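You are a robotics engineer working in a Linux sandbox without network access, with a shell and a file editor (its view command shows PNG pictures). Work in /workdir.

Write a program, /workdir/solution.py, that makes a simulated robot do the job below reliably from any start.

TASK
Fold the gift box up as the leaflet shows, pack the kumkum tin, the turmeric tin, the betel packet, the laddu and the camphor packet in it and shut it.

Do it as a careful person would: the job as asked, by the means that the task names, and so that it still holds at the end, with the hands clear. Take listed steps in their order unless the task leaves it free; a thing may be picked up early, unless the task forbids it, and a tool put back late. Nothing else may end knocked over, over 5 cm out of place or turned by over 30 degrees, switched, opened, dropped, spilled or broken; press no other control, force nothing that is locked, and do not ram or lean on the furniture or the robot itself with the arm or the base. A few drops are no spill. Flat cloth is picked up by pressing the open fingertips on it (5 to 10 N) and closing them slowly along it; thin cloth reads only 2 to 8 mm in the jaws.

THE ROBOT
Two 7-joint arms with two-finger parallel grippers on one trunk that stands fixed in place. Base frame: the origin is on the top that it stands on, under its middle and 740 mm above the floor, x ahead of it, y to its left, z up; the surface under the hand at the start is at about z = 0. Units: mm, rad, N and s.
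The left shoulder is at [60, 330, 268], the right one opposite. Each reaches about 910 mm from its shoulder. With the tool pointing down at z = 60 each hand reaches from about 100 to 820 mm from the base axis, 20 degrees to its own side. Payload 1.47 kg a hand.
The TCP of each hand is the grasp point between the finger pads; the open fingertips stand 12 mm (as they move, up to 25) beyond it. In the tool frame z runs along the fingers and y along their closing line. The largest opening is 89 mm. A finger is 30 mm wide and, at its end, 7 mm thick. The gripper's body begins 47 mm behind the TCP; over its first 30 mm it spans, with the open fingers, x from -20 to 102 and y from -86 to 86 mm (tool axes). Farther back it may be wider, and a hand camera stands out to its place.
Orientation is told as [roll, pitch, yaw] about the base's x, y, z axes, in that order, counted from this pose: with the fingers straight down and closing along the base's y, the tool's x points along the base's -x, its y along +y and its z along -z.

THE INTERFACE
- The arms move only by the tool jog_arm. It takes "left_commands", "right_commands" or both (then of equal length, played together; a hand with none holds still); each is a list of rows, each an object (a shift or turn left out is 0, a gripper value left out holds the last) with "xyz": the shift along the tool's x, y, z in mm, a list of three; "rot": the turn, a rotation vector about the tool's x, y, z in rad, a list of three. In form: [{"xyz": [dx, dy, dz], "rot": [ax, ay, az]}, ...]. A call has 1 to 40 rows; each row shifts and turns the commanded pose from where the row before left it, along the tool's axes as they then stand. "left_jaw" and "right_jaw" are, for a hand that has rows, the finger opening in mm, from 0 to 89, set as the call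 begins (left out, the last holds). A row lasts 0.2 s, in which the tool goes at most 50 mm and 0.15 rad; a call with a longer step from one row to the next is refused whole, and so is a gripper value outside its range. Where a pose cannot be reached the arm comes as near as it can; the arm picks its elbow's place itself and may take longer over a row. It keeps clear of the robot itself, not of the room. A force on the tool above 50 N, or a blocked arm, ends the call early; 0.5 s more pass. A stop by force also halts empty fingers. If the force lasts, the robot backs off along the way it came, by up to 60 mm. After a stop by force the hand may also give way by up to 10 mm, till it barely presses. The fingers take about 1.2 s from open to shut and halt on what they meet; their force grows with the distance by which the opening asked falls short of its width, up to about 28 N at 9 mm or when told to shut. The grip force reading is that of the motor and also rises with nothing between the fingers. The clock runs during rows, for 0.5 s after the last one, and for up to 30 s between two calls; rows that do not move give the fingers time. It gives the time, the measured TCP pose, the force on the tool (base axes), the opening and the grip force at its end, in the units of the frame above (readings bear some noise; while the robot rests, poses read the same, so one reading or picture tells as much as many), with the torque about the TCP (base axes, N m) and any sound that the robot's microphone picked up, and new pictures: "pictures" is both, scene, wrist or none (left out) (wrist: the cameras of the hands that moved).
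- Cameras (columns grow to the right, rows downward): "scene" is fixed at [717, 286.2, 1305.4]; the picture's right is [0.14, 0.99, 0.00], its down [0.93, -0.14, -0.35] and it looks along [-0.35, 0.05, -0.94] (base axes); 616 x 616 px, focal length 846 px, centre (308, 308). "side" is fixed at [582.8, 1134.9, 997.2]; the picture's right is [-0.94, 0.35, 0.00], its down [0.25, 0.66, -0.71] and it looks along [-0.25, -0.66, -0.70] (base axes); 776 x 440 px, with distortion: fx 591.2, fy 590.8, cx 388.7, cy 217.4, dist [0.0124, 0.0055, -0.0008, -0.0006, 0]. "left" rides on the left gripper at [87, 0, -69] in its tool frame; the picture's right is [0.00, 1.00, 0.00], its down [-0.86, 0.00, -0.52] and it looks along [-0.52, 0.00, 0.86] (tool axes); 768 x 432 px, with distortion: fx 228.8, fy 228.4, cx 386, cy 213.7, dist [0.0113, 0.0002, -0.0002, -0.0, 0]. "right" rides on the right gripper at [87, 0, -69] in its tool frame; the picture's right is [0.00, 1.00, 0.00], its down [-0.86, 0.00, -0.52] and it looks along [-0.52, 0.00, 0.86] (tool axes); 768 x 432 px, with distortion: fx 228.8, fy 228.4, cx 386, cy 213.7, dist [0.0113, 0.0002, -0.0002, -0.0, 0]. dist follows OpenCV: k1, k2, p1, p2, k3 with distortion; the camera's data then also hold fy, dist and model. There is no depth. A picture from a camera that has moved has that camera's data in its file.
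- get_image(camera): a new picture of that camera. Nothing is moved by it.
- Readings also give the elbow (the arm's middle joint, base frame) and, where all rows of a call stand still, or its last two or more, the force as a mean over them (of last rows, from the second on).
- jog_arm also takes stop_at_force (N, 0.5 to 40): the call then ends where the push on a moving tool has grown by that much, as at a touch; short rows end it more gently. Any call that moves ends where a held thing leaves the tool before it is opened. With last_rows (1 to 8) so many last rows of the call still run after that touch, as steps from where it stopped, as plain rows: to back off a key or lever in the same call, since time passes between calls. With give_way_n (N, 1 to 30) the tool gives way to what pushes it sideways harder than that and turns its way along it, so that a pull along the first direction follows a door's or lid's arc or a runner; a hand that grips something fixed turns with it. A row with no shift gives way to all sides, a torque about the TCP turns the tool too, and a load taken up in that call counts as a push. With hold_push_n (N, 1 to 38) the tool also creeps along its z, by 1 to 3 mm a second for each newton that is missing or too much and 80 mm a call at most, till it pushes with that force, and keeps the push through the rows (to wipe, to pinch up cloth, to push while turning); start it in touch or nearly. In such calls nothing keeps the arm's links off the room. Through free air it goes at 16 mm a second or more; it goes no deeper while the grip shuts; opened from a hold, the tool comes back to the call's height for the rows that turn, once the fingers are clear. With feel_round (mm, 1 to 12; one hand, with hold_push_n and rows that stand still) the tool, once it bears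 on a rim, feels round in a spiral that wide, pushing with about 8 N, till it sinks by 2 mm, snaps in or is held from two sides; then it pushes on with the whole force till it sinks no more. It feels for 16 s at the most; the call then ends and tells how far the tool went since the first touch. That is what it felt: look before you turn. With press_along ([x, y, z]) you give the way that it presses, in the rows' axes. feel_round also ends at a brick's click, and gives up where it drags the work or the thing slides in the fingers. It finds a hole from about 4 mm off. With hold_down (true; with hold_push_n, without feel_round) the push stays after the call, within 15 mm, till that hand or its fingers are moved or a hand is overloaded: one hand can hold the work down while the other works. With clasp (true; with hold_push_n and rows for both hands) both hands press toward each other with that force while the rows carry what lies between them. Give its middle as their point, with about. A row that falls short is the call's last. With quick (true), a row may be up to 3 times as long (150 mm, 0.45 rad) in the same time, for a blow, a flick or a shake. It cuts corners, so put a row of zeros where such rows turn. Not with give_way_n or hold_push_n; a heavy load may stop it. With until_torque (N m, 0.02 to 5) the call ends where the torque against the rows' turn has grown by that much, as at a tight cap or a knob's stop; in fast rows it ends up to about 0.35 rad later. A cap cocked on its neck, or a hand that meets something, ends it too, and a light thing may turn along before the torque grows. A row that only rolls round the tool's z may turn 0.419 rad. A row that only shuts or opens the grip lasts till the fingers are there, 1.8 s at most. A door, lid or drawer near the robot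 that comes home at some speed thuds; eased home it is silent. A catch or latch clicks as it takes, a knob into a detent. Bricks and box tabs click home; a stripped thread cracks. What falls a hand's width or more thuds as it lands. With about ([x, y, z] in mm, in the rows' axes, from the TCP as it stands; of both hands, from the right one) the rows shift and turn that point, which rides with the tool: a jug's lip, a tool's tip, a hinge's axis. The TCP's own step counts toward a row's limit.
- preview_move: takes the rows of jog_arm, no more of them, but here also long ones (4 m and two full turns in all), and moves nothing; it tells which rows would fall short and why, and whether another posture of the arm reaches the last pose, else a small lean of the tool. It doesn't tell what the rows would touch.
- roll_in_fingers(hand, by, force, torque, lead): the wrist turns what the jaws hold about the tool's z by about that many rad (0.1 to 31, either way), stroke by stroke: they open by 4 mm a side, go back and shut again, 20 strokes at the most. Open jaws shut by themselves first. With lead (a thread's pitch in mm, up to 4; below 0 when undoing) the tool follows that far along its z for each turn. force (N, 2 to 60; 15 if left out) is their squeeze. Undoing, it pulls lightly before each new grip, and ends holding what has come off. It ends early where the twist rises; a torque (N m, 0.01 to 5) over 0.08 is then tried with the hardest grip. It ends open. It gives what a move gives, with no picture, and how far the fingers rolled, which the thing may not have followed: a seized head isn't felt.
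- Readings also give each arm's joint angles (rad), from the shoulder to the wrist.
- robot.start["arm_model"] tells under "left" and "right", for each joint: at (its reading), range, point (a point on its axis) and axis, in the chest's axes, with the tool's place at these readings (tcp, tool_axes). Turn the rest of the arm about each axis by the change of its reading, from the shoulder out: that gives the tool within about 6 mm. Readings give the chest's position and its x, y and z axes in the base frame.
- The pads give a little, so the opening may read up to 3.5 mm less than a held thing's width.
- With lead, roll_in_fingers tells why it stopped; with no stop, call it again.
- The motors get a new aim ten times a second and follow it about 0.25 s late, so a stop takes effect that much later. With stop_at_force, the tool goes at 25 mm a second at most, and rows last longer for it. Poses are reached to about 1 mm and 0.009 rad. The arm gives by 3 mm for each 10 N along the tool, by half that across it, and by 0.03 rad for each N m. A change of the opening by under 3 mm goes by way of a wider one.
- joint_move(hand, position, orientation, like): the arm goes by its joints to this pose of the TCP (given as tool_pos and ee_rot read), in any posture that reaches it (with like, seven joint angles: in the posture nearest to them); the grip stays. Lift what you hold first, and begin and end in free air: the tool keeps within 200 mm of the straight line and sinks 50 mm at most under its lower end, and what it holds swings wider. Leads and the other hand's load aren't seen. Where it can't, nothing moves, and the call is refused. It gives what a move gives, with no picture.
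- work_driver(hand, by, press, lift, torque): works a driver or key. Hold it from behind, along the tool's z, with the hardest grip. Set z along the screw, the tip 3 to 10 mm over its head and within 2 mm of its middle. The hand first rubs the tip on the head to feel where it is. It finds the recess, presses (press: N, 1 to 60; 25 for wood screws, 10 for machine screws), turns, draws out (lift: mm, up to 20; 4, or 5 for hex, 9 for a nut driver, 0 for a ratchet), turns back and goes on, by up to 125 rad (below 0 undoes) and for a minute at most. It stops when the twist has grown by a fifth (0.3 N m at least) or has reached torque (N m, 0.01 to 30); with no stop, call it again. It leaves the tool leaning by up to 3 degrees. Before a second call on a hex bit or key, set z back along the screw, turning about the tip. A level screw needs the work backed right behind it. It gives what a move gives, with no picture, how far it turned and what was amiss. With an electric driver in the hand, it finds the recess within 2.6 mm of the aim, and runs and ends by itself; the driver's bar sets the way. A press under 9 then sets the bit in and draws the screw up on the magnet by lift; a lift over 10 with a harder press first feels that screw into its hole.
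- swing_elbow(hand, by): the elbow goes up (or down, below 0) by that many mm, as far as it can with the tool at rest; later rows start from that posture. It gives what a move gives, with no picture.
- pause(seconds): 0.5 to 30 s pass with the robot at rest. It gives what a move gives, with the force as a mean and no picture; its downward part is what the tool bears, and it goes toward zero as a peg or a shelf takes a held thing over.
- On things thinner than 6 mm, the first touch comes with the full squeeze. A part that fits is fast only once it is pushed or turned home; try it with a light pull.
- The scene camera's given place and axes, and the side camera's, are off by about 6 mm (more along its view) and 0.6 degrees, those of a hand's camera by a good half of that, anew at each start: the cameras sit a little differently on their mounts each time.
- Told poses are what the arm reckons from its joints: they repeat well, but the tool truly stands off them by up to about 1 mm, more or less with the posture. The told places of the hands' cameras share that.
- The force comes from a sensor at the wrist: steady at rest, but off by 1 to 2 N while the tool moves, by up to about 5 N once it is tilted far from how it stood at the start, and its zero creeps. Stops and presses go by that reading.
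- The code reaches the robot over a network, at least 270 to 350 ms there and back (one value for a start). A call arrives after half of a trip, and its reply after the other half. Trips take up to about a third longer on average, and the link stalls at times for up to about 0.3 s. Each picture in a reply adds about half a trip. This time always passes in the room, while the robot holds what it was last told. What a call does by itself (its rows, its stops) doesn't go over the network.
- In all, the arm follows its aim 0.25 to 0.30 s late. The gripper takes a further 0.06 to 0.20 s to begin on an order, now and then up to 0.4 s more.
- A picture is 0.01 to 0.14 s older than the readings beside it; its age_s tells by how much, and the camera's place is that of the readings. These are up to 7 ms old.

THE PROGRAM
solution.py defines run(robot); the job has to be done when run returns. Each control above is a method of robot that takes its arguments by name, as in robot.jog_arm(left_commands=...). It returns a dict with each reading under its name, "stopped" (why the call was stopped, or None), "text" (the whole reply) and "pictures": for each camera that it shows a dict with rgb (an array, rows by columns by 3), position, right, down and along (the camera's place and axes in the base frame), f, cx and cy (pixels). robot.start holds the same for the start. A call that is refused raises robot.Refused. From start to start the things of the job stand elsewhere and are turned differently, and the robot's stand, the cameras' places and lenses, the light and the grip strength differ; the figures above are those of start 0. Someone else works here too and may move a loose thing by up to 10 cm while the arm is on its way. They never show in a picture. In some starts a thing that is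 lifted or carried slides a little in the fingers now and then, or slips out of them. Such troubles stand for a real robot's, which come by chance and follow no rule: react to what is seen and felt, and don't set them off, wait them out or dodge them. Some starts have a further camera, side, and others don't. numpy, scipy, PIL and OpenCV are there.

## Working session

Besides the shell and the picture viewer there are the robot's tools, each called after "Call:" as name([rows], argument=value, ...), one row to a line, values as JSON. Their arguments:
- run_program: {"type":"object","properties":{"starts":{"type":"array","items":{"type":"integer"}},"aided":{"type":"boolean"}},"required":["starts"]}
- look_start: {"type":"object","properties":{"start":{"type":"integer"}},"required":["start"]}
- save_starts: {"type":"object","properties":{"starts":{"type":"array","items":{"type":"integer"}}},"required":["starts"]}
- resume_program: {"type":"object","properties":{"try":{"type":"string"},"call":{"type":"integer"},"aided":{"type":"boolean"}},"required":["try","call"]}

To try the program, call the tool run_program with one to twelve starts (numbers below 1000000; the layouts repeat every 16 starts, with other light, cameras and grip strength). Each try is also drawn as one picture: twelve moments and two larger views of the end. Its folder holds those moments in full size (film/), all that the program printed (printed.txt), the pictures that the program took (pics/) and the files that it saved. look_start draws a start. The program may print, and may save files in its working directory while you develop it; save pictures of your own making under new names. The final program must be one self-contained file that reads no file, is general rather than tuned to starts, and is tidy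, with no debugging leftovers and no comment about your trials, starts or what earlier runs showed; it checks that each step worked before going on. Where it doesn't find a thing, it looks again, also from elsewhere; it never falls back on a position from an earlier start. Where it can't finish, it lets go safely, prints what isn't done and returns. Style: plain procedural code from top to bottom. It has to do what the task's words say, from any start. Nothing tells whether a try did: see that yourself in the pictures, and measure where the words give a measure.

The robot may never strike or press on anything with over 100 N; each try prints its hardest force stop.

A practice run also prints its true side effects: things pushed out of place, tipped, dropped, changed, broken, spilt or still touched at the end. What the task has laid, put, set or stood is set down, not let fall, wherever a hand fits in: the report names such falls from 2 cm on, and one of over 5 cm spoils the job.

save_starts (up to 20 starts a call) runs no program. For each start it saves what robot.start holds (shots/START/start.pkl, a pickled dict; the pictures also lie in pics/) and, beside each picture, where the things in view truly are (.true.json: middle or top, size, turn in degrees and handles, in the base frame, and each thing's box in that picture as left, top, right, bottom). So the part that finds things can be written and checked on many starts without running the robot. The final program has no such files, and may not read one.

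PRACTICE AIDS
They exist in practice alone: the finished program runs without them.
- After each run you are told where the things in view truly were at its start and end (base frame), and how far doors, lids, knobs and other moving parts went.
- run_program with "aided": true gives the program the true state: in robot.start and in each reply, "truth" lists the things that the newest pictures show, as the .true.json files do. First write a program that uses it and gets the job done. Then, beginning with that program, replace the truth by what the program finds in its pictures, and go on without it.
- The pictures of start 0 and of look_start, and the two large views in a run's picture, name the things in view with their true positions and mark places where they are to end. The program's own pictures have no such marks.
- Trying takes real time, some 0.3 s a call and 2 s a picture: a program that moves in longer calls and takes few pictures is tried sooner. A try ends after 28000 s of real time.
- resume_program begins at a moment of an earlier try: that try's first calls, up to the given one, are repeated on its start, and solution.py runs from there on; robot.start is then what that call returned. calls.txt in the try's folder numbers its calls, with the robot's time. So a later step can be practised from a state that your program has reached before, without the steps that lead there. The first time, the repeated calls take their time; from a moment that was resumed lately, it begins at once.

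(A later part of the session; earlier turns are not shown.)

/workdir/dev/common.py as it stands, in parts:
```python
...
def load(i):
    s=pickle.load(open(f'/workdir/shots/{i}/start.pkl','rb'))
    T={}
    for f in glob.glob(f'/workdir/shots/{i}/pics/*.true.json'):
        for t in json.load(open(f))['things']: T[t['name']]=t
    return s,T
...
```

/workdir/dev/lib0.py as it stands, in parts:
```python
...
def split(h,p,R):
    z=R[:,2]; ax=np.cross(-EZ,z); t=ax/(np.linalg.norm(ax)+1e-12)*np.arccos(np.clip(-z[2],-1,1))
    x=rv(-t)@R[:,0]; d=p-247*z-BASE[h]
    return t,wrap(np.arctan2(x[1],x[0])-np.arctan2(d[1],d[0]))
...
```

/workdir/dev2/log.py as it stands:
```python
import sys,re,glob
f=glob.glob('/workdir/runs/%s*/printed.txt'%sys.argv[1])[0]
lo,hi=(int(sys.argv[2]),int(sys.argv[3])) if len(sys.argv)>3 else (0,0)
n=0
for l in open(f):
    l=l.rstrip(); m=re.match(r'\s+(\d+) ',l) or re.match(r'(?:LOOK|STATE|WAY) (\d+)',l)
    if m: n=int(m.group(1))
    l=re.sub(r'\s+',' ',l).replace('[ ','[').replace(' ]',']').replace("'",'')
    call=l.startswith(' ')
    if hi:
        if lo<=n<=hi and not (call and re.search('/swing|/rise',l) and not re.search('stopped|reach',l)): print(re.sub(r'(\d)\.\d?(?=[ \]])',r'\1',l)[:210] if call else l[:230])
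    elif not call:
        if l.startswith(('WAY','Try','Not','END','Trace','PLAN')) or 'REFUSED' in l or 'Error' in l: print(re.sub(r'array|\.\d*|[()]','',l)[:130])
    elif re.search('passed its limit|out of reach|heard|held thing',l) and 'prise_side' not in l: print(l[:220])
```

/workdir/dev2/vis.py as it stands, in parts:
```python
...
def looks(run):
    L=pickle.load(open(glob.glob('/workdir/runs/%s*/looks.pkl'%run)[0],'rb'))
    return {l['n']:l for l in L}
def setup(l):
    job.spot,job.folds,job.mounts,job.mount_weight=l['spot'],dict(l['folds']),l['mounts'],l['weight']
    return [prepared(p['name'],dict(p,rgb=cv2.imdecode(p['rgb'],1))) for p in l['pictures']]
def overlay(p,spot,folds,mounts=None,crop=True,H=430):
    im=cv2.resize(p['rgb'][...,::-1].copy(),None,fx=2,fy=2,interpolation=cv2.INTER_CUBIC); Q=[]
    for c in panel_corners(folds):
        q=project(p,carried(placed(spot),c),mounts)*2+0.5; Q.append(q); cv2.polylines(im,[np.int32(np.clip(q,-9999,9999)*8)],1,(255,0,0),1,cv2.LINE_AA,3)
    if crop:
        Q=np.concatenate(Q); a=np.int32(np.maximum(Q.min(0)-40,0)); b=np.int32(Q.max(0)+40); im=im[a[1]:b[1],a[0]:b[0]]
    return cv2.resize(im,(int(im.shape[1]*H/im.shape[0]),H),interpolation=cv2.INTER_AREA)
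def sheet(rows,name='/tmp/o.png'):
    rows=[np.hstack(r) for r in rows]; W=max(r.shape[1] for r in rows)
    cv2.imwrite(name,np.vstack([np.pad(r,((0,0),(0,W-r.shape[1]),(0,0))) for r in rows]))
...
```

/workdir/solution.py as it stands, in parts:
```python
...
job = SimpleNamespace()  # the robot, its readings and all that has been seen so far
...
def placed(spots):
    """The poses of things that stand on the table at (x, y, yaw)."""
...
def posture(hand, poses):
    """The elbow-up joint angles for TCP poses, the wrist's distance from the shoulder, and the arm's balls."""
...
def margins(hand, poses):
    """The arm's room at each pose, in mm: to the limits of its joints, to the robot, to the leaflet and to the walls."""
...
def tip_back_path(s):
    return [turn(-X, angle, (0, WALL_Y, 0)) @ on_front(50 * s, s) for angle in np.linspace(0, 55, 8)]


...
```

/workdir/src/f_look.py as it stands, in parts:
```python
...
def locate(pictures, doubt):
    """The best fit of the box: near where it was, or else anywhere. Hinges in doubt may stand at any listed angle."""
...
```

```bash
cd /workdir; python3 dev2/log.py 091_start2 122 178 | grep -v "press_down\|travel" | cut -c1-190; cat > /tmp/t1.py <<'E'
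import pickle,numpy as np,glob
exec(open('/workdir/runs/091_start2/solution.py').read().split('# ======== development hook')[0])
np.set_printoptions(precision=0,suppress=True,linewidth=200)
vars(job).update(pickle.load(open('/workdir/runs/091_start2/state_334.pkl','rb'))) if 0 else None
fs=sorted(glob.glob('/workdir/runs/091_start2/state_*.pkl'),key=lambda f:int(f.split('_')[-1][:-4])); print([f.split('_')[-1] for f in fs])
vars(job).update(pickle.load(open([f for f in fs if int(f.split('_')[-1][:-4])<=346][-1],'rb')))
job.spot=np.array([349,-271,40.])
P=placed(job.spot)@np.array(tip_back_path(-1))
j,span,b=posture('right',P)
for k in range(8): print(margins('right',P[k]),j[k],b[k,6],b[k,7],b[k,9])
E
python3 /tmp/t1.py; grep "out of reach" runs/091_start2/printed.txt | head -1 | cut -c90-
```

```text
LOOK 122 [s, r] [287.3 -73.8 365.] err [1.3 0.1 0.] share 0.87 hits 158 cpu 0.3 s+=86/83
WAY 122 room 30 {hand: right, dislike: 0.0, s: -1, y: 0, facing: -1}
 123 234s r lift_side/prise_side tip [-113 0 124] F [-0 0 0] w 88 g 0.0
 127 241s r lift_side/prise_side tip [-114 1 1] F [-8 -4 24] w 78 g 15.8
 128 245s r lift_side/prise_side tip [-110 1 8] F [-6 -1 17] w 77 g 16.2
 129 248s r lift_side/prise_side tip [-109 0 7] F [-1 -0 2] w 70 g 0 stopped in row 12 (right hand): the held thing left the tool
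 130 251s r lift_side/prise_side tip [-108 0 8] F [-0 -0 3] w 70 g 0.5
 131 253s r lift_side/prise_side tip [-112 0 35] F [-0 0 0] w 88 g 0.1
LOOK 133 [s, r] [290.1 -73.1 365.] err [1.1 -0.2 0.] share 0.77 hits 127 cpu 0.7 s+=87/83 s-=6/6
 134 256s r lift_side/prise_side tip [-114 0 35] F [-0 0 0] w 88 g 0.0
 138 262s r lift_side/prise_side tip [-112 1 1] F [-7 -3 25] w 78 g 16.3
 139 266s r lift_side/prise_side tip [-109 1 7] F [-3 -1 15] w 77 g 12.2
 140 271s r lift_side/prise_side tip [-111 -0 8] F [-2 0 1] w 68 g 0 stopped in row 20 (right hand): the held thing left the tool
 141 273s r lift_side/prise_side tip [-109 0 8] F [0 0 3] w 68 g 0.4
 142 275s r lift_side/prise_side tip [-112 0 34] F [-0 0 0] w 88 g 0.0
LOOK 144 [s, r] [297.2 -72.7 365.] err [1.2 -0.8 0.] share 0.78 hits 129 cpu 0.8 s+=87 s-=10/10
 145 278s r lift_side/prise_side tip [-119 0 34] F [-1 0 0] w 88 g 0.1
 149 284s r lift_side/prise_side tip [-112 1 1] F [-7 -5 25] w 79 g 16.8
 150 288s r lift_side/prise_side tip [-109 2 8] F [-6 -2 17] w 77 g 13.8
 151 290s r lift_side/prise_side tip [-109 2 8] F [0 -1 5] w 62 g 0 stopped in row 3 (right hand): the force on the tool passed
Trying again, as the right hand stopped short: stopped in row 3 (right hand): the force on the tool passed its limit at 50 N (the readings are from after the stop); the commanded pose is now
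 152 292s r free_hands/let_go tip [-109 2 15] F [-0 0 0] w 88 g 0.1
LOOK 156 [s, l, r] [302.2 -69.8 364.4] err [-2.8 -0.6 -0.6] share 0.90 hits 201 cpu 0.6 s+=79/82 s-=42/10
STATE 156 293s lift_side
LOOK 159 [s, r] [305.9 -69.6 365.] err [0.8 -0.7 -0.] share 0.62 hits 106 cpu 1.5 s+=84/82 s-=41/10
WAY 159 room 40 {hand: right, dislike: 0.0, s: -1, y: 0, facing: 1}
 160 304s r lift_side/gather_side tip [-117 1 115] F [-0 0 0] w 62 g 0.0
 165 312s r lift_side/gather_side tip [-128 2 4] F [-9 -2 20] w 38 g 25.9
 166 314s r lift_side/gather_side tip [-138 1 17] F [-2 -0 6] w 14 g 25.8
 167 317s r do_steps/lift_side tip [-120 0 40] F [-2 -0 7] w 12 g 18.0
 168 320s r do_steps/lift_side tip [-116 0 45] F [-0 0 0] w 69 g 0.1
 169 322s r do_steps/lift_side tip [-126 -0 115] F [-0 0 0] w 69 g 0.1
LOOK 171 [s, r] [309.6 -69.2 364.8] err [-0.4 -0.1 -0.2] share 0.79 hits 114 cpu 1.2 s+=78/82 s-=38/34
Trying again, as a side sank back.
LOOK 174 [s, l, r] [309.3 -69.1 365.] err [-0.7 -0. -0.] share 0.89 hits 238 cpu 0.5 s+=84 s-=39/34
STATE 174 322s lift_side
LOOK 178 [s, r] [310.5 -68.9 364.9] err [0.5 0. -0.1] share 0.81 hits 126 cpu 0.7 s+=85/82 s-=36/34
WAY 178 room 30 {hand: right, dislike: 12.0, s: -1, y: 0, facing: 1}
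['0.pkl', '60.pkl', '107.pkl', '156.pkl', '174.pkl', '190.pkl', '202.pkl', '214.pkl', '226.pkl', '239.pkl', '251.pkl', '275.pkl', '332.pkl', '355.pkl', '367.pkl', '426.pkl']
[ 71. 127. 122. 137.] [ -4. -11.  -0. 165.  -0.  26. 136.] [ 350. -349.  292.] [ 274. -344.  292.] [  54. -330.  566.]
[ 47. 113. 122. 150.] [ -1. -19.  -0. 170. -14.  25. 152.] [ 323. -318.  306.] [ 249. -333.  302.] [  13. -329.  562.]
[ 13.  97. 117. 164.] [  3. -27.  -0. 173. -28.  27. 168.] [ 296. -285.  315.] [ 229. -321.  311.] [ -25. -335.  553.]
[-15.  81. 130. 150.] [  10.  -33.   -0.  175.  -40.   32. -177.] [ 268. -252.  317.] [ 212. -304.  319.] [ -56. -350.  541.]
[ 12.  65. 143. 122.] [  20.  -38.   -0.  177.  -48.   41. -163.] [ 240. -219.  314.] [ 197. -280.  326.] [ -71. -378.  531.]
[ 12.  50. 156.  91.] [  33.  -39.   -0.  176.  -53.   52. -150.] [ 213. -186.  305.] [ 181. -251.  329.] [ -61. -409.  528.]
[ 20.  37. 169.  78.] [  47.  -35.   -0.  175.  -55.   62. -137.] [ 186. -155.  290.] [ 166. -218.  327.] [ -28. -422.  537.]
[ 36.  27. 181.  95.] [  59.  -28.   -0.  172.  -54.   72. -127.] [ 162. -126.  270.] [ 150. -182.  319.] [  13. -407.  552.]
right hand out of reach, approached as far as the arm can: row 4 (row 4: the arm would meet the robot's body; 
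```

```bash
cd /workdir; cat dev2/vis.py; cat > /tmp/t2.py <<'E'
exec(open('/workdir/dev2/vis.py').read())
L=looks('091_start2'); 
l=L[156]; pics=setup(l)
fit=locate(pics,l['doubt']); print(fit.spot,fit.share,fit.hits,{k:round(v) for k,v in fit.folds.items() if abs(v)>3})
ims=[overlay(p,fit.spot,fit.folds) for p in pics]
sheet(ims,'/tmp/m.png')
E
```

```text
import sys,time,pickle,glob
exec(''.join(open(f).read() for f in sorted(glob.glob('/workdir/src/*.py'))))
np.set_printoptions(precision=1,suppress=True,linewidth=220)
def short(n): return n[:2] if isinstance(n, str) else n[0][0] + "".join("+" if v > 0 else "-" for v in n[1:])
def looks(run):
    L=pickle.load(open(glob.glob('/workdir/runs/%s*/looks.pkl'%run)[0],'rb'))
    return {l['n']:l for l in L}
def setup(l):
    job.spot,job.folds,job.mounts,job.mount_weight=l['spot'],dict(l['folds']),l['mounts'],l['weight']
    return [prepared(p['name'],dict(p,rgb=cv2.imdecode(p['rgb'],1))) for p in l['pictures']]
def overlay(p,spot,folds,mounts=None,crop=True,H=430):
    im=cv2.resize(p['rgb'][...,::-1].copy(),None,fx=2,fy=2,interpolation=cv2.INTER_CUBIC); Q=[]
    for c in panel_corners(folds):
        q=project(p,carried(placed(spot),c),mounts)*2+0.5; Q.append(q); cv2.polylines(im,[np.int32(np.clip(q,-9999,9999)*8)],1,(255,0,0),1,cv2.LINE_AA,3)
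    if crop:
        Q=np.concatenate(Q); a=np.int32(np.maximum(Q.min(0)-40,0)); b=np.int32(Q.max(0)+40); im=im[a[1]:b[1],a[0]:b[0]]
    return cv2.resize(im,(int(im.shape[1]*H/im.shape[0]),H),interpolation=cv2.INTER_AREA)
def sheet(rows,name='/tmp/o.png'):
    rows=[np.hstack(r) for r in rows]; W=max(r.shape[1] for r in rows)
    cv2.imwrite(name,np.vstack([np.pad(r,((0,0),(0,W-r.shape[1]),(0,0))) for r in rows]))
def err(spot,ts): return np.append((spot[:2]-ts[:2])@placed(ts)[:2,:2],wrap(spot[2]-ts[2]))
```

```bash
cd /workdir; wc -l src/*.py dev2/*; cat src/a_base.py src/b_vision.py
```

```text
   148 src/a_base.py
   243 src/b_vision.py
   109 src/c_arm.py
   187 src/d_move.py
   138 src/e_plan.py
    70 src/f_look.py
   246 src/g_fold.py
   238 src/h_walls.py
    56 src/j_shut.py
    71 src/z_run.py
    52 dev2/an1.py
     7 dev2/an2.py
    23 dev2/an3.py
     7 dev2/build.sh
    14 dev2/draw.py
    75 dev2/hook.py
    14 dev2/log.py
    28 dev2/mock.py
    37 dev2/p1.py
     2 dev2/sub.py
    15 dev2/t1.py
    19 dev2/t3.py
    19 dev2/t4.py
    21 dev2/vis.py
    42 dev2/ways.py
     9 dev2/x1.py
    14 dev2/x2.py
    28 dev2/x3.py
    18 dev2/x4.py
    10 dev2/x5.py
  1960 total
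"""Folds the mailer gift box, packs the five gifts into it and shuts it.

Lengths are in mm and angles in degrees. Poses are 4 x 4 matrices. The box frame has its origin
under the middle of the box floor, with y toward the lid and z up.
"""
from types import SimpleNamespace

import cv2
import numpy as np
from scipy.sparse import coo_matrix
from scipy.sparse.csgraph import dijkstra
from scipy.spatial.transform import Rotation

HANDS = ("left", "right")
OTHER = {"left": "right", "right": "left"}
X, Y, Z = np.eye(3)

job = SimpleNamespace()  # the robot, its readings and all that has been seen so far


class Stuck(Exception):
    """A step could not be done."""


# ---------------------------------------------------------------- geometry

def sin(angle):
    return np.sin(np.radians(angle))


def cos(angle):
    return np.cos(np.radians(angle))


def wrap(angle):
    return (angle + 180) % 360 - 180


def unit(vector):
    return vector / (np.linalg.norm(vector, axis=-1, keepdims=True) + 1e-9)


def dot(a, b):
    return (a * b).sum(-1)


def heading(vector):
    return np.degrees(np.arctan2(vector[..., 1], vector[..., 0]))


def shift(vector):
    pose = np.eye(4)
    pose[:3, 3] = vector
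    return pose


def turn(axis, angle, point=(0, 0, 0)):
    """The motion that turns by angle about the line through point along axis."""
    pose = np.eye(4)
    pose[:3, :3] = Rotation.from_rotvec(np.radians(angle) * unit(np.array(axis, float))).as_matrix()
    pose[:3, 3] = point - pose[:3, :3] @ point
    return pose


def placed(spots):
    """The poses of things that stand on the table at (x, y, yaw)."""
    spots = np.asarray(spots, float)
    poses = np.tile(np.eye(4), spots.shape[:-1] + (1, 1))
    poses[..., 0, 0] = poses[..., 1, 1] = cos(spots[..., 2])
    poses[..., 1, 0] = sin(spots[..., 2])
    poses[..., 0, 1] = -poses[..., 1, 0]
    poses[..., :2, 3] = spots[..., :2]
    return poses


def carried(poses, points):
    """Points (n x 3) of a thing's own frame, taken to each of its poses."""
    return np.asarray(points, float) @ np.swapaxes(poses[..., :3, :3], -1, -2) + poses[..., None, :3, 3]


def lattice(*ranges):
    return np.stack(np.meshgrid(*ranges, indexing="ij"), -1).reshape(-1, len(ranges)).astype(float)


def rectangle(x0, x1, y0, y1):
    return [(x0, y0), (x1, y0), (x1, y1), (x0, y1)]


def mirrored(half):
    """The outline that a right half makes with its mirror image."""
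    return list(half) + [(-x, y) for x, y in half[::-1]]


def rim(outline, spacing, z=0):
    """Points along an outline, and the direction of the outline at each."""
    corners = np.array([(x, y, z) for x, y in outline], float)
    points, directions = [], []
    for a, b in zip(corners, np.roll(corners, -1, 0)):
        count = int(np.linalg.norm(b - a) / spacing + 0.5)
        points += [a + (b - a) * (k + 0.5) / count for k in range(count)]
        directions += [unit(b - a)] * count
    return np.array(points), np.array(directions)


# ---------------------------------------------------------------- the things

SIDE_X, WALL_Y, WALL_H, CARD = 101.6, 64.0, 51.4, 3.0
LID_Y, FLAP_Y, END_Y, WING_X = 115.0, 233.0, 275.0, 97.0

# Each panel of the blank: its parent, a point of its hinge, the way it points from there, its outline.
PANELS = {
    "floor": (None, None, None, rectangle(-SIDE_X, SIDE_X, -WALL_Y, WALL_Y)),
    "front": ("floor", (0, -WALL_Y), (0, -1), rectangle(-100, 100, -115, -WALL_Y)),
    "top": ("front", (0, -115), (0, -1), rectangle(-99, 99, -122, -115)),
    "inner": ("top", (0, -122), (0, -1), rectangle(-97, 97, -171, -122)),
    "back": ("floor", (0, WALL_Y), (0, 1), rectangle(-100, 100, WALL_Y, LID_Y)),
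    "lid": ("back", (0, LID_Y), (0, 1), rectangle(-WING_X, WING_X, LID_Y, FLAP_Y)),
    "flap": ("lid", (0, FLAP_Y), (0, 1), mirrored([(91, FLAP_Y), (81, END_Y)])),
}
for s in (1, -1):
    PANELS["side", s] = ("floor", (s * SIDE_X, 0), (s, 0), rectangle(s * SIDE_X, s * 153, -61, 61))
    PANELS["wing", s] = ("lid", (s * WING_X, 0), (s, 0), [(s * x, y) for x, y in (
        (WING_X, 118), (115, 128), (130, 146), (140, 170), (140, 209), (WING_X, 226))])
    for t in (1, -1):
        PANELS["ear", s, t] = (("side", s), (0, t * 61), (0, t), [(s * x, t * y) for x, y in (
            (104, 61), (151, 61), (151, 100), (143, 118), (104, 118))])
HINGES = list(PANELS)[1:]
RIMS = {name: rim(panel[3], 10, CARD / 2) for name, panel in PANELS.items()}

BOARD = rectangle(-80, 80, -120, 120)
BOARD_TOP = 9.0
LEAFLET_WIDTH, LEAFLET_DEPTH, LEAFLET_HEIGHT, LEAFLET_TILT = 420.0, 193.0, 265.0, 30.0


def panel_poses(folds):
    """Where each panel is in the box frame when the hinges stand at these angles."""
    poses = {"floor": np.eye(4)}
    for name in HINGES:
        parent, (x, y), (dx, dy), _ = PANELS[name]
        poses[name] = poses[parent] @ turn((dy, -dx, 0), folds[name], (x, y, CARD / 2))
    return poses


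def panel_corners(folds):
    return [carried(pose, [(x, y, CARD / 2) for x, y in PANELS[name][3]])
            for name, pose in panel_poses(folds).items()]


# ---------------------------------------------------------------- pictures

CAMERAS = ("scene", "left", "right")
MOUNT_SPREAD = np.repeat([5.0, 0.5, 3.0, 0.3, 3.0, 0.3], 3)  # each camera's shift and turn on its mount


def prepared(name, picture):
    """Adds the colour measures that do not depend on brightness to a picture."""
    rgb = cv2.GaussianBlur(picture["rgb"].astype(np.float32), (0, 0), 0.7) + 6
    red, green = np.log(rgb[..., 0] / rgb[..., 1]), np.log(rgb[..., 1] / rgb[..., 2])
    return dict(picture, name=name, red=red, green=green, yellow=green - np.abs(red), light=rgb.max(2))


def take(name):
    return prepared(name, job.robot.get_image(camera=name)["pictures"][name])


def camera(picture, mounts=None):
    """The place and the axes of a picture's camera, corrected for how it sits on its mount."""
    at = 6 * CAMERAS.index(picture["name"])
    mount = (job.mounts if mounts is None else mounts)[at:at + 6]
    axes = np.stack([picture["right"], picture["down"], picture["along"]], 1)
    return picture["position"] + axes @ mount[:3], axes @ Rotation.from_rotvec(np.radians(mount[3:])).as_matrix()


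def project(picture, points, mounts=None):
    position, axes = camera(picture, mounts)
    local = (points - position) @ axes
    flat = local[..., :2] / np.maximum(local[..., 2:], 5)
    flat = flat * lens(picture, flat)
    return flat * (picture["f"], picture.get("fy", picture["f"])) + (picture["cx"], picture["cy"])


def lens(picture, flat):
    k1, k2 = picture.get("dist", (0, 0))[:2]
    square = np.minimum(dot(flat, flat), 4)[..., None]
    return 1 + k1 * square + k2 * square ** 2


def unproject(picture, pixels, z):
    """The points at height z that these pixels show."""
    position, axes = camera(picture)
    flat = (np.asarray(pixels, float) - (picture["cx"], picture["cy"])) / (picture["f"], picture.get("fy", picture["f"]))
    flat = flat / lens(picture, flat / lens(picture, flat))
    rays = flat @ axes[:, :2].T + axes[:, 2]
    return position + rays * ((z - position[2]) / np.minimum(rays[..., 2], -1e-3))[..., None]


def sample(image, pixels, outside=0.0):
    """The image's values at an n x m x 2 array of pixels."""
    parts = [cv2.remap(image, np.clip(part, -9, 9999).astype(np.float32), None, cv2.INTER_LINEAR, borderValue=outside)
             for part in np.array_split(pixels, len(pixels) // 30000 + 1)]
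    return np.concatenate(parts)


def blobs(mask, least):
    """The middles of a mask's patches, largest first."""
    _, _, stats, middles = cv2.connectedComponentsWithStats(mask.astype(np.uint8))
    areas = stats[1:, cv2.CC_STAT_AREA]
    return middles[1:][[k for k in np.argsort(-areas) if areas[k] >= least]]


def match(pictures, images, points, weights, spots, steps):
    """Of the spots (x, y, yaw), refined by steps, the one where weighted points best meet the images."""
    for step in (None, *steps):
        if step is not None:
            spots = (spots[np.argsort(-score)[:4], None] + lattice(*[range(-2, 3)] * 3) * step).reshape(-1, 3)
        world = carried(placed(spots), points)
        score = sum(sample(image, project(picture, world)) @ weights for picture, image in zip(pictures, images))
    return spots[score.argmax()], score.max()


def balanced(inside, outside):
    """Points that should and should not show a colour, weighted so that a full match scores 1."""
    weights = [1 / len(inside)] * len(inside) + [-1 / len(outside)] * len(outside)
    return np.concatenate([inside, outside]), np.array(weights)


# ---------------------------------------------------------------- finding the box

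def outlines(picture, spot, folds, mounts=None):
    """The mask of where the box would be in a picture."""
    mask = np.zeros(picture["yellow"].shape, np.float32)
    for panel in panel_corners(folds):
        outline = project(picture, carried(placed(spot), panel), mounts)
        cv2.fillPoly(mask, [np.int32(np.clip(outline, -9999, 9999) * 8)], 1, shift=3)
    return mask


def cover(pictures, spot, folds):
    """How well the box, so placed and folded, covers what is yellow and leaves the rest free."""
    return sum((outlines(picture, spot, folds) * np.where(picture["yellow"] > 0.55, 1, -0.6 * (picture["light"] > 40))).sum()
               for picture in pictures)


def search_box(pictures, folds, near=None):
    """A rough spot of the box, searched near a spot or else about the largest yellow patches."""
    images = [(picture["yellow"] > 0.55).astype(np.float32) for picture in pictures]
    corners = panel_corners(folds)
    inside = np.concatenate([0.8 * panel + 0.2 * panel.mean(0) for panel in corners] + [[panel.mean(0) for panel in corners]])
    shadow = np.zeros((700, 700), np.uint8)
    for panel in corners:
        cv2.fillPoly(shadow, [np.int32(panel[:, :2] + 350)], 1)
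    border = cv2.findContours(cv2.dilate(shadow, np.ones((33, 33))), cv2.RETR_EXTERNAL, cv2.CHAIN_APPROX_NONE)[0][0]
    outside = np.pad(border[::28, 0] - 350.0, ((0, 0), (0, 1)))
    if near is None:
        middles = np.concatenate([unproject(picture, blobs(image, 1000)[:2], 20) for picture, image in zip(pictures, images)])
        spots = middles[:, None] * (1, 1, 0) + lattice(range(-140, 141, 20), range(-140, 141, 20), range(0, 360, 10))
        spots = np.unique(np.round(spots.reshape(-1, 3) / (20, 20, 10)), axis=0) * (20, 20, 10)
    else:
        spots = near + lattice(range(-120, 121, 15), range(-120, 121, 15), range(-35, 36, 7))
    return match(pictures, images, *balanced(inside, outside), spots, [(7, 7, 3), (2, 2, 1)])[0] if len(spots) else None


def box_rims(state):
    """The rims of all panels in the base frame: points, points 1 mm along, and points on the card's face."""
    poses = panel_poses(dict(zip(HINGES, state[3:])))
    rims = [[carried(poses[name], points + offset) for offset in (0, along, Z * CARD / 2)]
            for name, (points, along) in RIMS.items()]
    return carried(placed(state[:3]), np.concatenate(rims, 1))


def box_edges(picture, state, mounts, reach):
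    """Follows the box's expected silhouette and finds the yellow edge within reach pixels of it.

    Gives the rim points found, their outward normals, where along these they belong, and at how many points
    the yellow goes on beyond the silhouette.
    """
    pixels, ahead, face = project(picture, box_rims(state), mounts)
    normals = unit(ahead - pixels)[:, ::-1] * (1, -1)
    covered = outlines(picture, state[:3], dict(zip(HINGES, state[3:])), mounts)
    beside = sample(covered, pixels[:, None] + normals[:, None] * [[-7], [-3], [3], [7]], 0.5)
    outward = np.sign(beside[:, :2].sum(1) - beside[:, 2:].sum(1))
    sought = np.flatnonzero(np.abs(beside[:, :2].sum(1) - beside[:, 2:].sum(1)) > 1.9)
    if len(sought) == 0:
        return sought, np.zeros((0, 2)), np.zeros(0), 0
    normals = (normals * outward[:, None])[sought]
    thickness = np.abs(dot((face - pixels)[sought], normals))
    steps = np.arange(-reach - 3, reach + 4)
    lines = pixels[sought, None] + normals[:, None] * (thickness[:, None] + steps)[..., None]
    yellow = np.clip(sample(picture["yellow"], lines), 0.1, 0.8)
    drop = yellow[:, :-6] + yellow[:, 1:-5] - yellow[:, 5:-1] - yellow[:, 6:]
    best = (drop - 0.01 * np.abs(steps[3:-3])).argmax(1)
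    window = np.take_along_axis(yellow, best[:, None] + np.arange(7), 1)
    inner, outer = window[:, 0], window[:, 6]
    edge = steps[best] + ((window[:, 1:6] - outer[:, None]).sum(1) / np.maximum(inner - outer, 0.1)) + 0.5
    lit = np.take_along_axis(sample(picture["light"], lines), best[:, None] + 6, 1)[:, 0] > 32
    found = (inner > 0.55) & (inner - outer > 0.3) & lit
    goals = dot(pixels[sought], normals) + edge
    return sought[found], normals[found], goals[found], np.sum(yellow[:, reach + 6] > 0.55)


def fit_box(pictures, spot, folds):
    """Fits the box's spot, its hinge angles and the cameras' mounts to the yellow edges in the pictures."""
    expected = np.concatenate([spot, [folds[name] for name in HINGES], job.mounts])
    spread = np.array([40, 40, 20] + [8 if folds[name] > 5 else 1 for name in HINGES])
    size = len(spread)
    prior = np.zeros((len(expected),) * 2)
    prior[:size, :size] = np.diag(spread ** -2.0)
    prior[size:, size:] = job.mount_weight
    values = expected.copy()
    for reach in (14, 14, 9, 6, 4, 3, 3):
        edges = [box_edges(picture, values[:size], values[size:], reach) for picture in pictures]

        def misses(trial):
            points = box_rims(trial[:size])[0]
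            return np.concatenate([dot(project(picture, points[index], trial[size:]), normals) - goals
                                   for picture, (index, normals, goals, _) in zip(pictures, edges)])

        miss = misses(values)
        slopes = np.stack([(misses(values + step) - miss) / 0.05 for step in 0.05 * np.eye(len(values))], 1)
        change = np.zeros(len(values))
        for _ in range(4):
            trust = 1 / (1 + ((miss + slopes @ change) / (0.25 * reach)) ** 2) ** 2 / (0.7 * reach) ** 2
            weight = slopes.T @ (slopes * trust[:, None]) + prior
            change = np.linalg.solve(weight, prior @ (expected - values) - slopes.T @ (trust * miss))
        values += change
    doubt = np.linalg.inv(weight)
    hits = np.sum(np.abs(miss + slopes @ change) < 1.2)
    return SimpleNamespace(
        spot=values[:3], folds=dict(zip(HINGES, values[3:size])), mounts=values[size:],
        mount_weight=np.linalg.inv(doubt[size:, size:]), doubt=np.sqrt(np.diag(doubt))[:size],
        hits=hits, share=hits / (hits + 2 * sum(edge[3] for edge in edges) + 10))


# ---------------------------------------------------------------- finding the leaflet and the board

def on_leaflet(cells):
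    """Points of the leaning sheet, given across it and up it from its foot, in the leaflet's frame."""
    return np.array([(u, t * sin(LEAFLET_TILT) - 90, t * cos(LEAFLET_TILT) + 4) for u, t in cells])


def find_leaflet(pictures):
    """The leaflet's spot, by its two rows of four yellow drawings above a row of two."""
    drawings = [(u, t) for u in (-153, -51, 51, 153) for t in (130, 214)] + [(-102, 45), (102, 45)]
    inside = on_leaflet([(u + du, t + dt) for u, t in drawings for du, dt in ((-20, -6), (20, 6), (0, 14), (0, -14))])
    outside = on_leaflet([(u, t) for u in (-204, -102, 0, 102, 204) for t in (90, 130, 172, 214, 256)]
                         + [(u, t) for u in (-153, -51, 51, 153) for t in (90, 172, 270)]
                         + [(u, 45) for u in (-185, -20, 20, 185)])
    images = [np.clip((picture["yellow"] - 0.15) / 0.25, 0, 1) for picture in pictures]
    spots = []
    for picture in pictures:
        middles = blobs((picture["yellow"] > 0.33) & (picture["light"] > 40), 150)[:14]
        for drawing in on_leaflet(drawings):
            for yaw in range(0, 360, 5):
                spots.append((unproject(picture, middles, drawing[2]) - carried(turn(Z, yaw), [drawing])) * (1, 1, 0) + Z * yaw)
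    spots = np.concatenate(spots)
    if len(spots) == 0:
        return None, 0
    return match(pictures, images, *balanced(inside, outside), spots, [(6, 6, 2), (2, 2, 1)])


def purple(picture):
    return (picture["green"] < -0.15) & (picture["red"] > 0.08) & (picture["red"] < 0.55)


def find_board(pictures):
    images = [purple(picture).astype(np.float32) for picture in pictures]
    middles = np.concatenate([unproject(picture, blobs(image, 300)[:1], BOARD_TOP) for picture, image in zip(pictures, images)])
    if len(middles) == 0:
        return None, 0
    spots = middles[:, None] * (1, 1, 0) + lattice(range(-80, 81, 16), range(-80, 81, 16), range(0, 180, 10))
    inside = np.concatenate([rim(rectangle(-80 + k, 80 - k, -120 + k, 120 - k), 20, BOARD_TOP)[0] for k in (6, 30)])
    outside = rim(rectangle(-88, 88, -128, 128), 20, BOARD_TOP)[0]
    return match(pictures, images, *balanced(inside, outside), spots.reshape(-1, 3), [(5, 5, 3), (2, 2, 1)])


def find_room_bearing(picture, leaflet):
    """The direction of the table's edges and the walls: that of the long straight lines, near the leaflet's own."""
    cells = lattice(range(-700, 701, 4), range(-1000, 301, 4), [0]).reshape(351, -1, 3)
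    plain = cv2.erode(np.uint8((picture["yellow"] < 0.33) & ~purple(picture)), np.ones((9, 9)))
    sheet = on_leaflet(rectangle(-230, 230, -20, 320))
    cv2.fillPoly(plain, [np.int32(np.clip(project(picture, carried(placed(leaflet), sheet)), -9999, 9999))], 0)
    scores = {}
    for yaw in leaflet[2] + np.arange(-15, 16):
        pixels = project(picture, carried(placed([*leaflet[:2], yaw]), cells))
        shade = np.log(sample(picture["light"], pixels, 1.0))
        valid = cv2.erode(sample(np.float32(plain), pixels), np.ones((5, 5))) > 0.99
        lines = [(np.clip(np.gradient(shade, axis=axis), -0.04, 0.04) * valid).sum(1 - axis) for axis in (0, 1)]
        scores[yaw] = sum((np.diff(line) ** 2).sum() for line in lines)
    return max(scores, key=scores.get)
```

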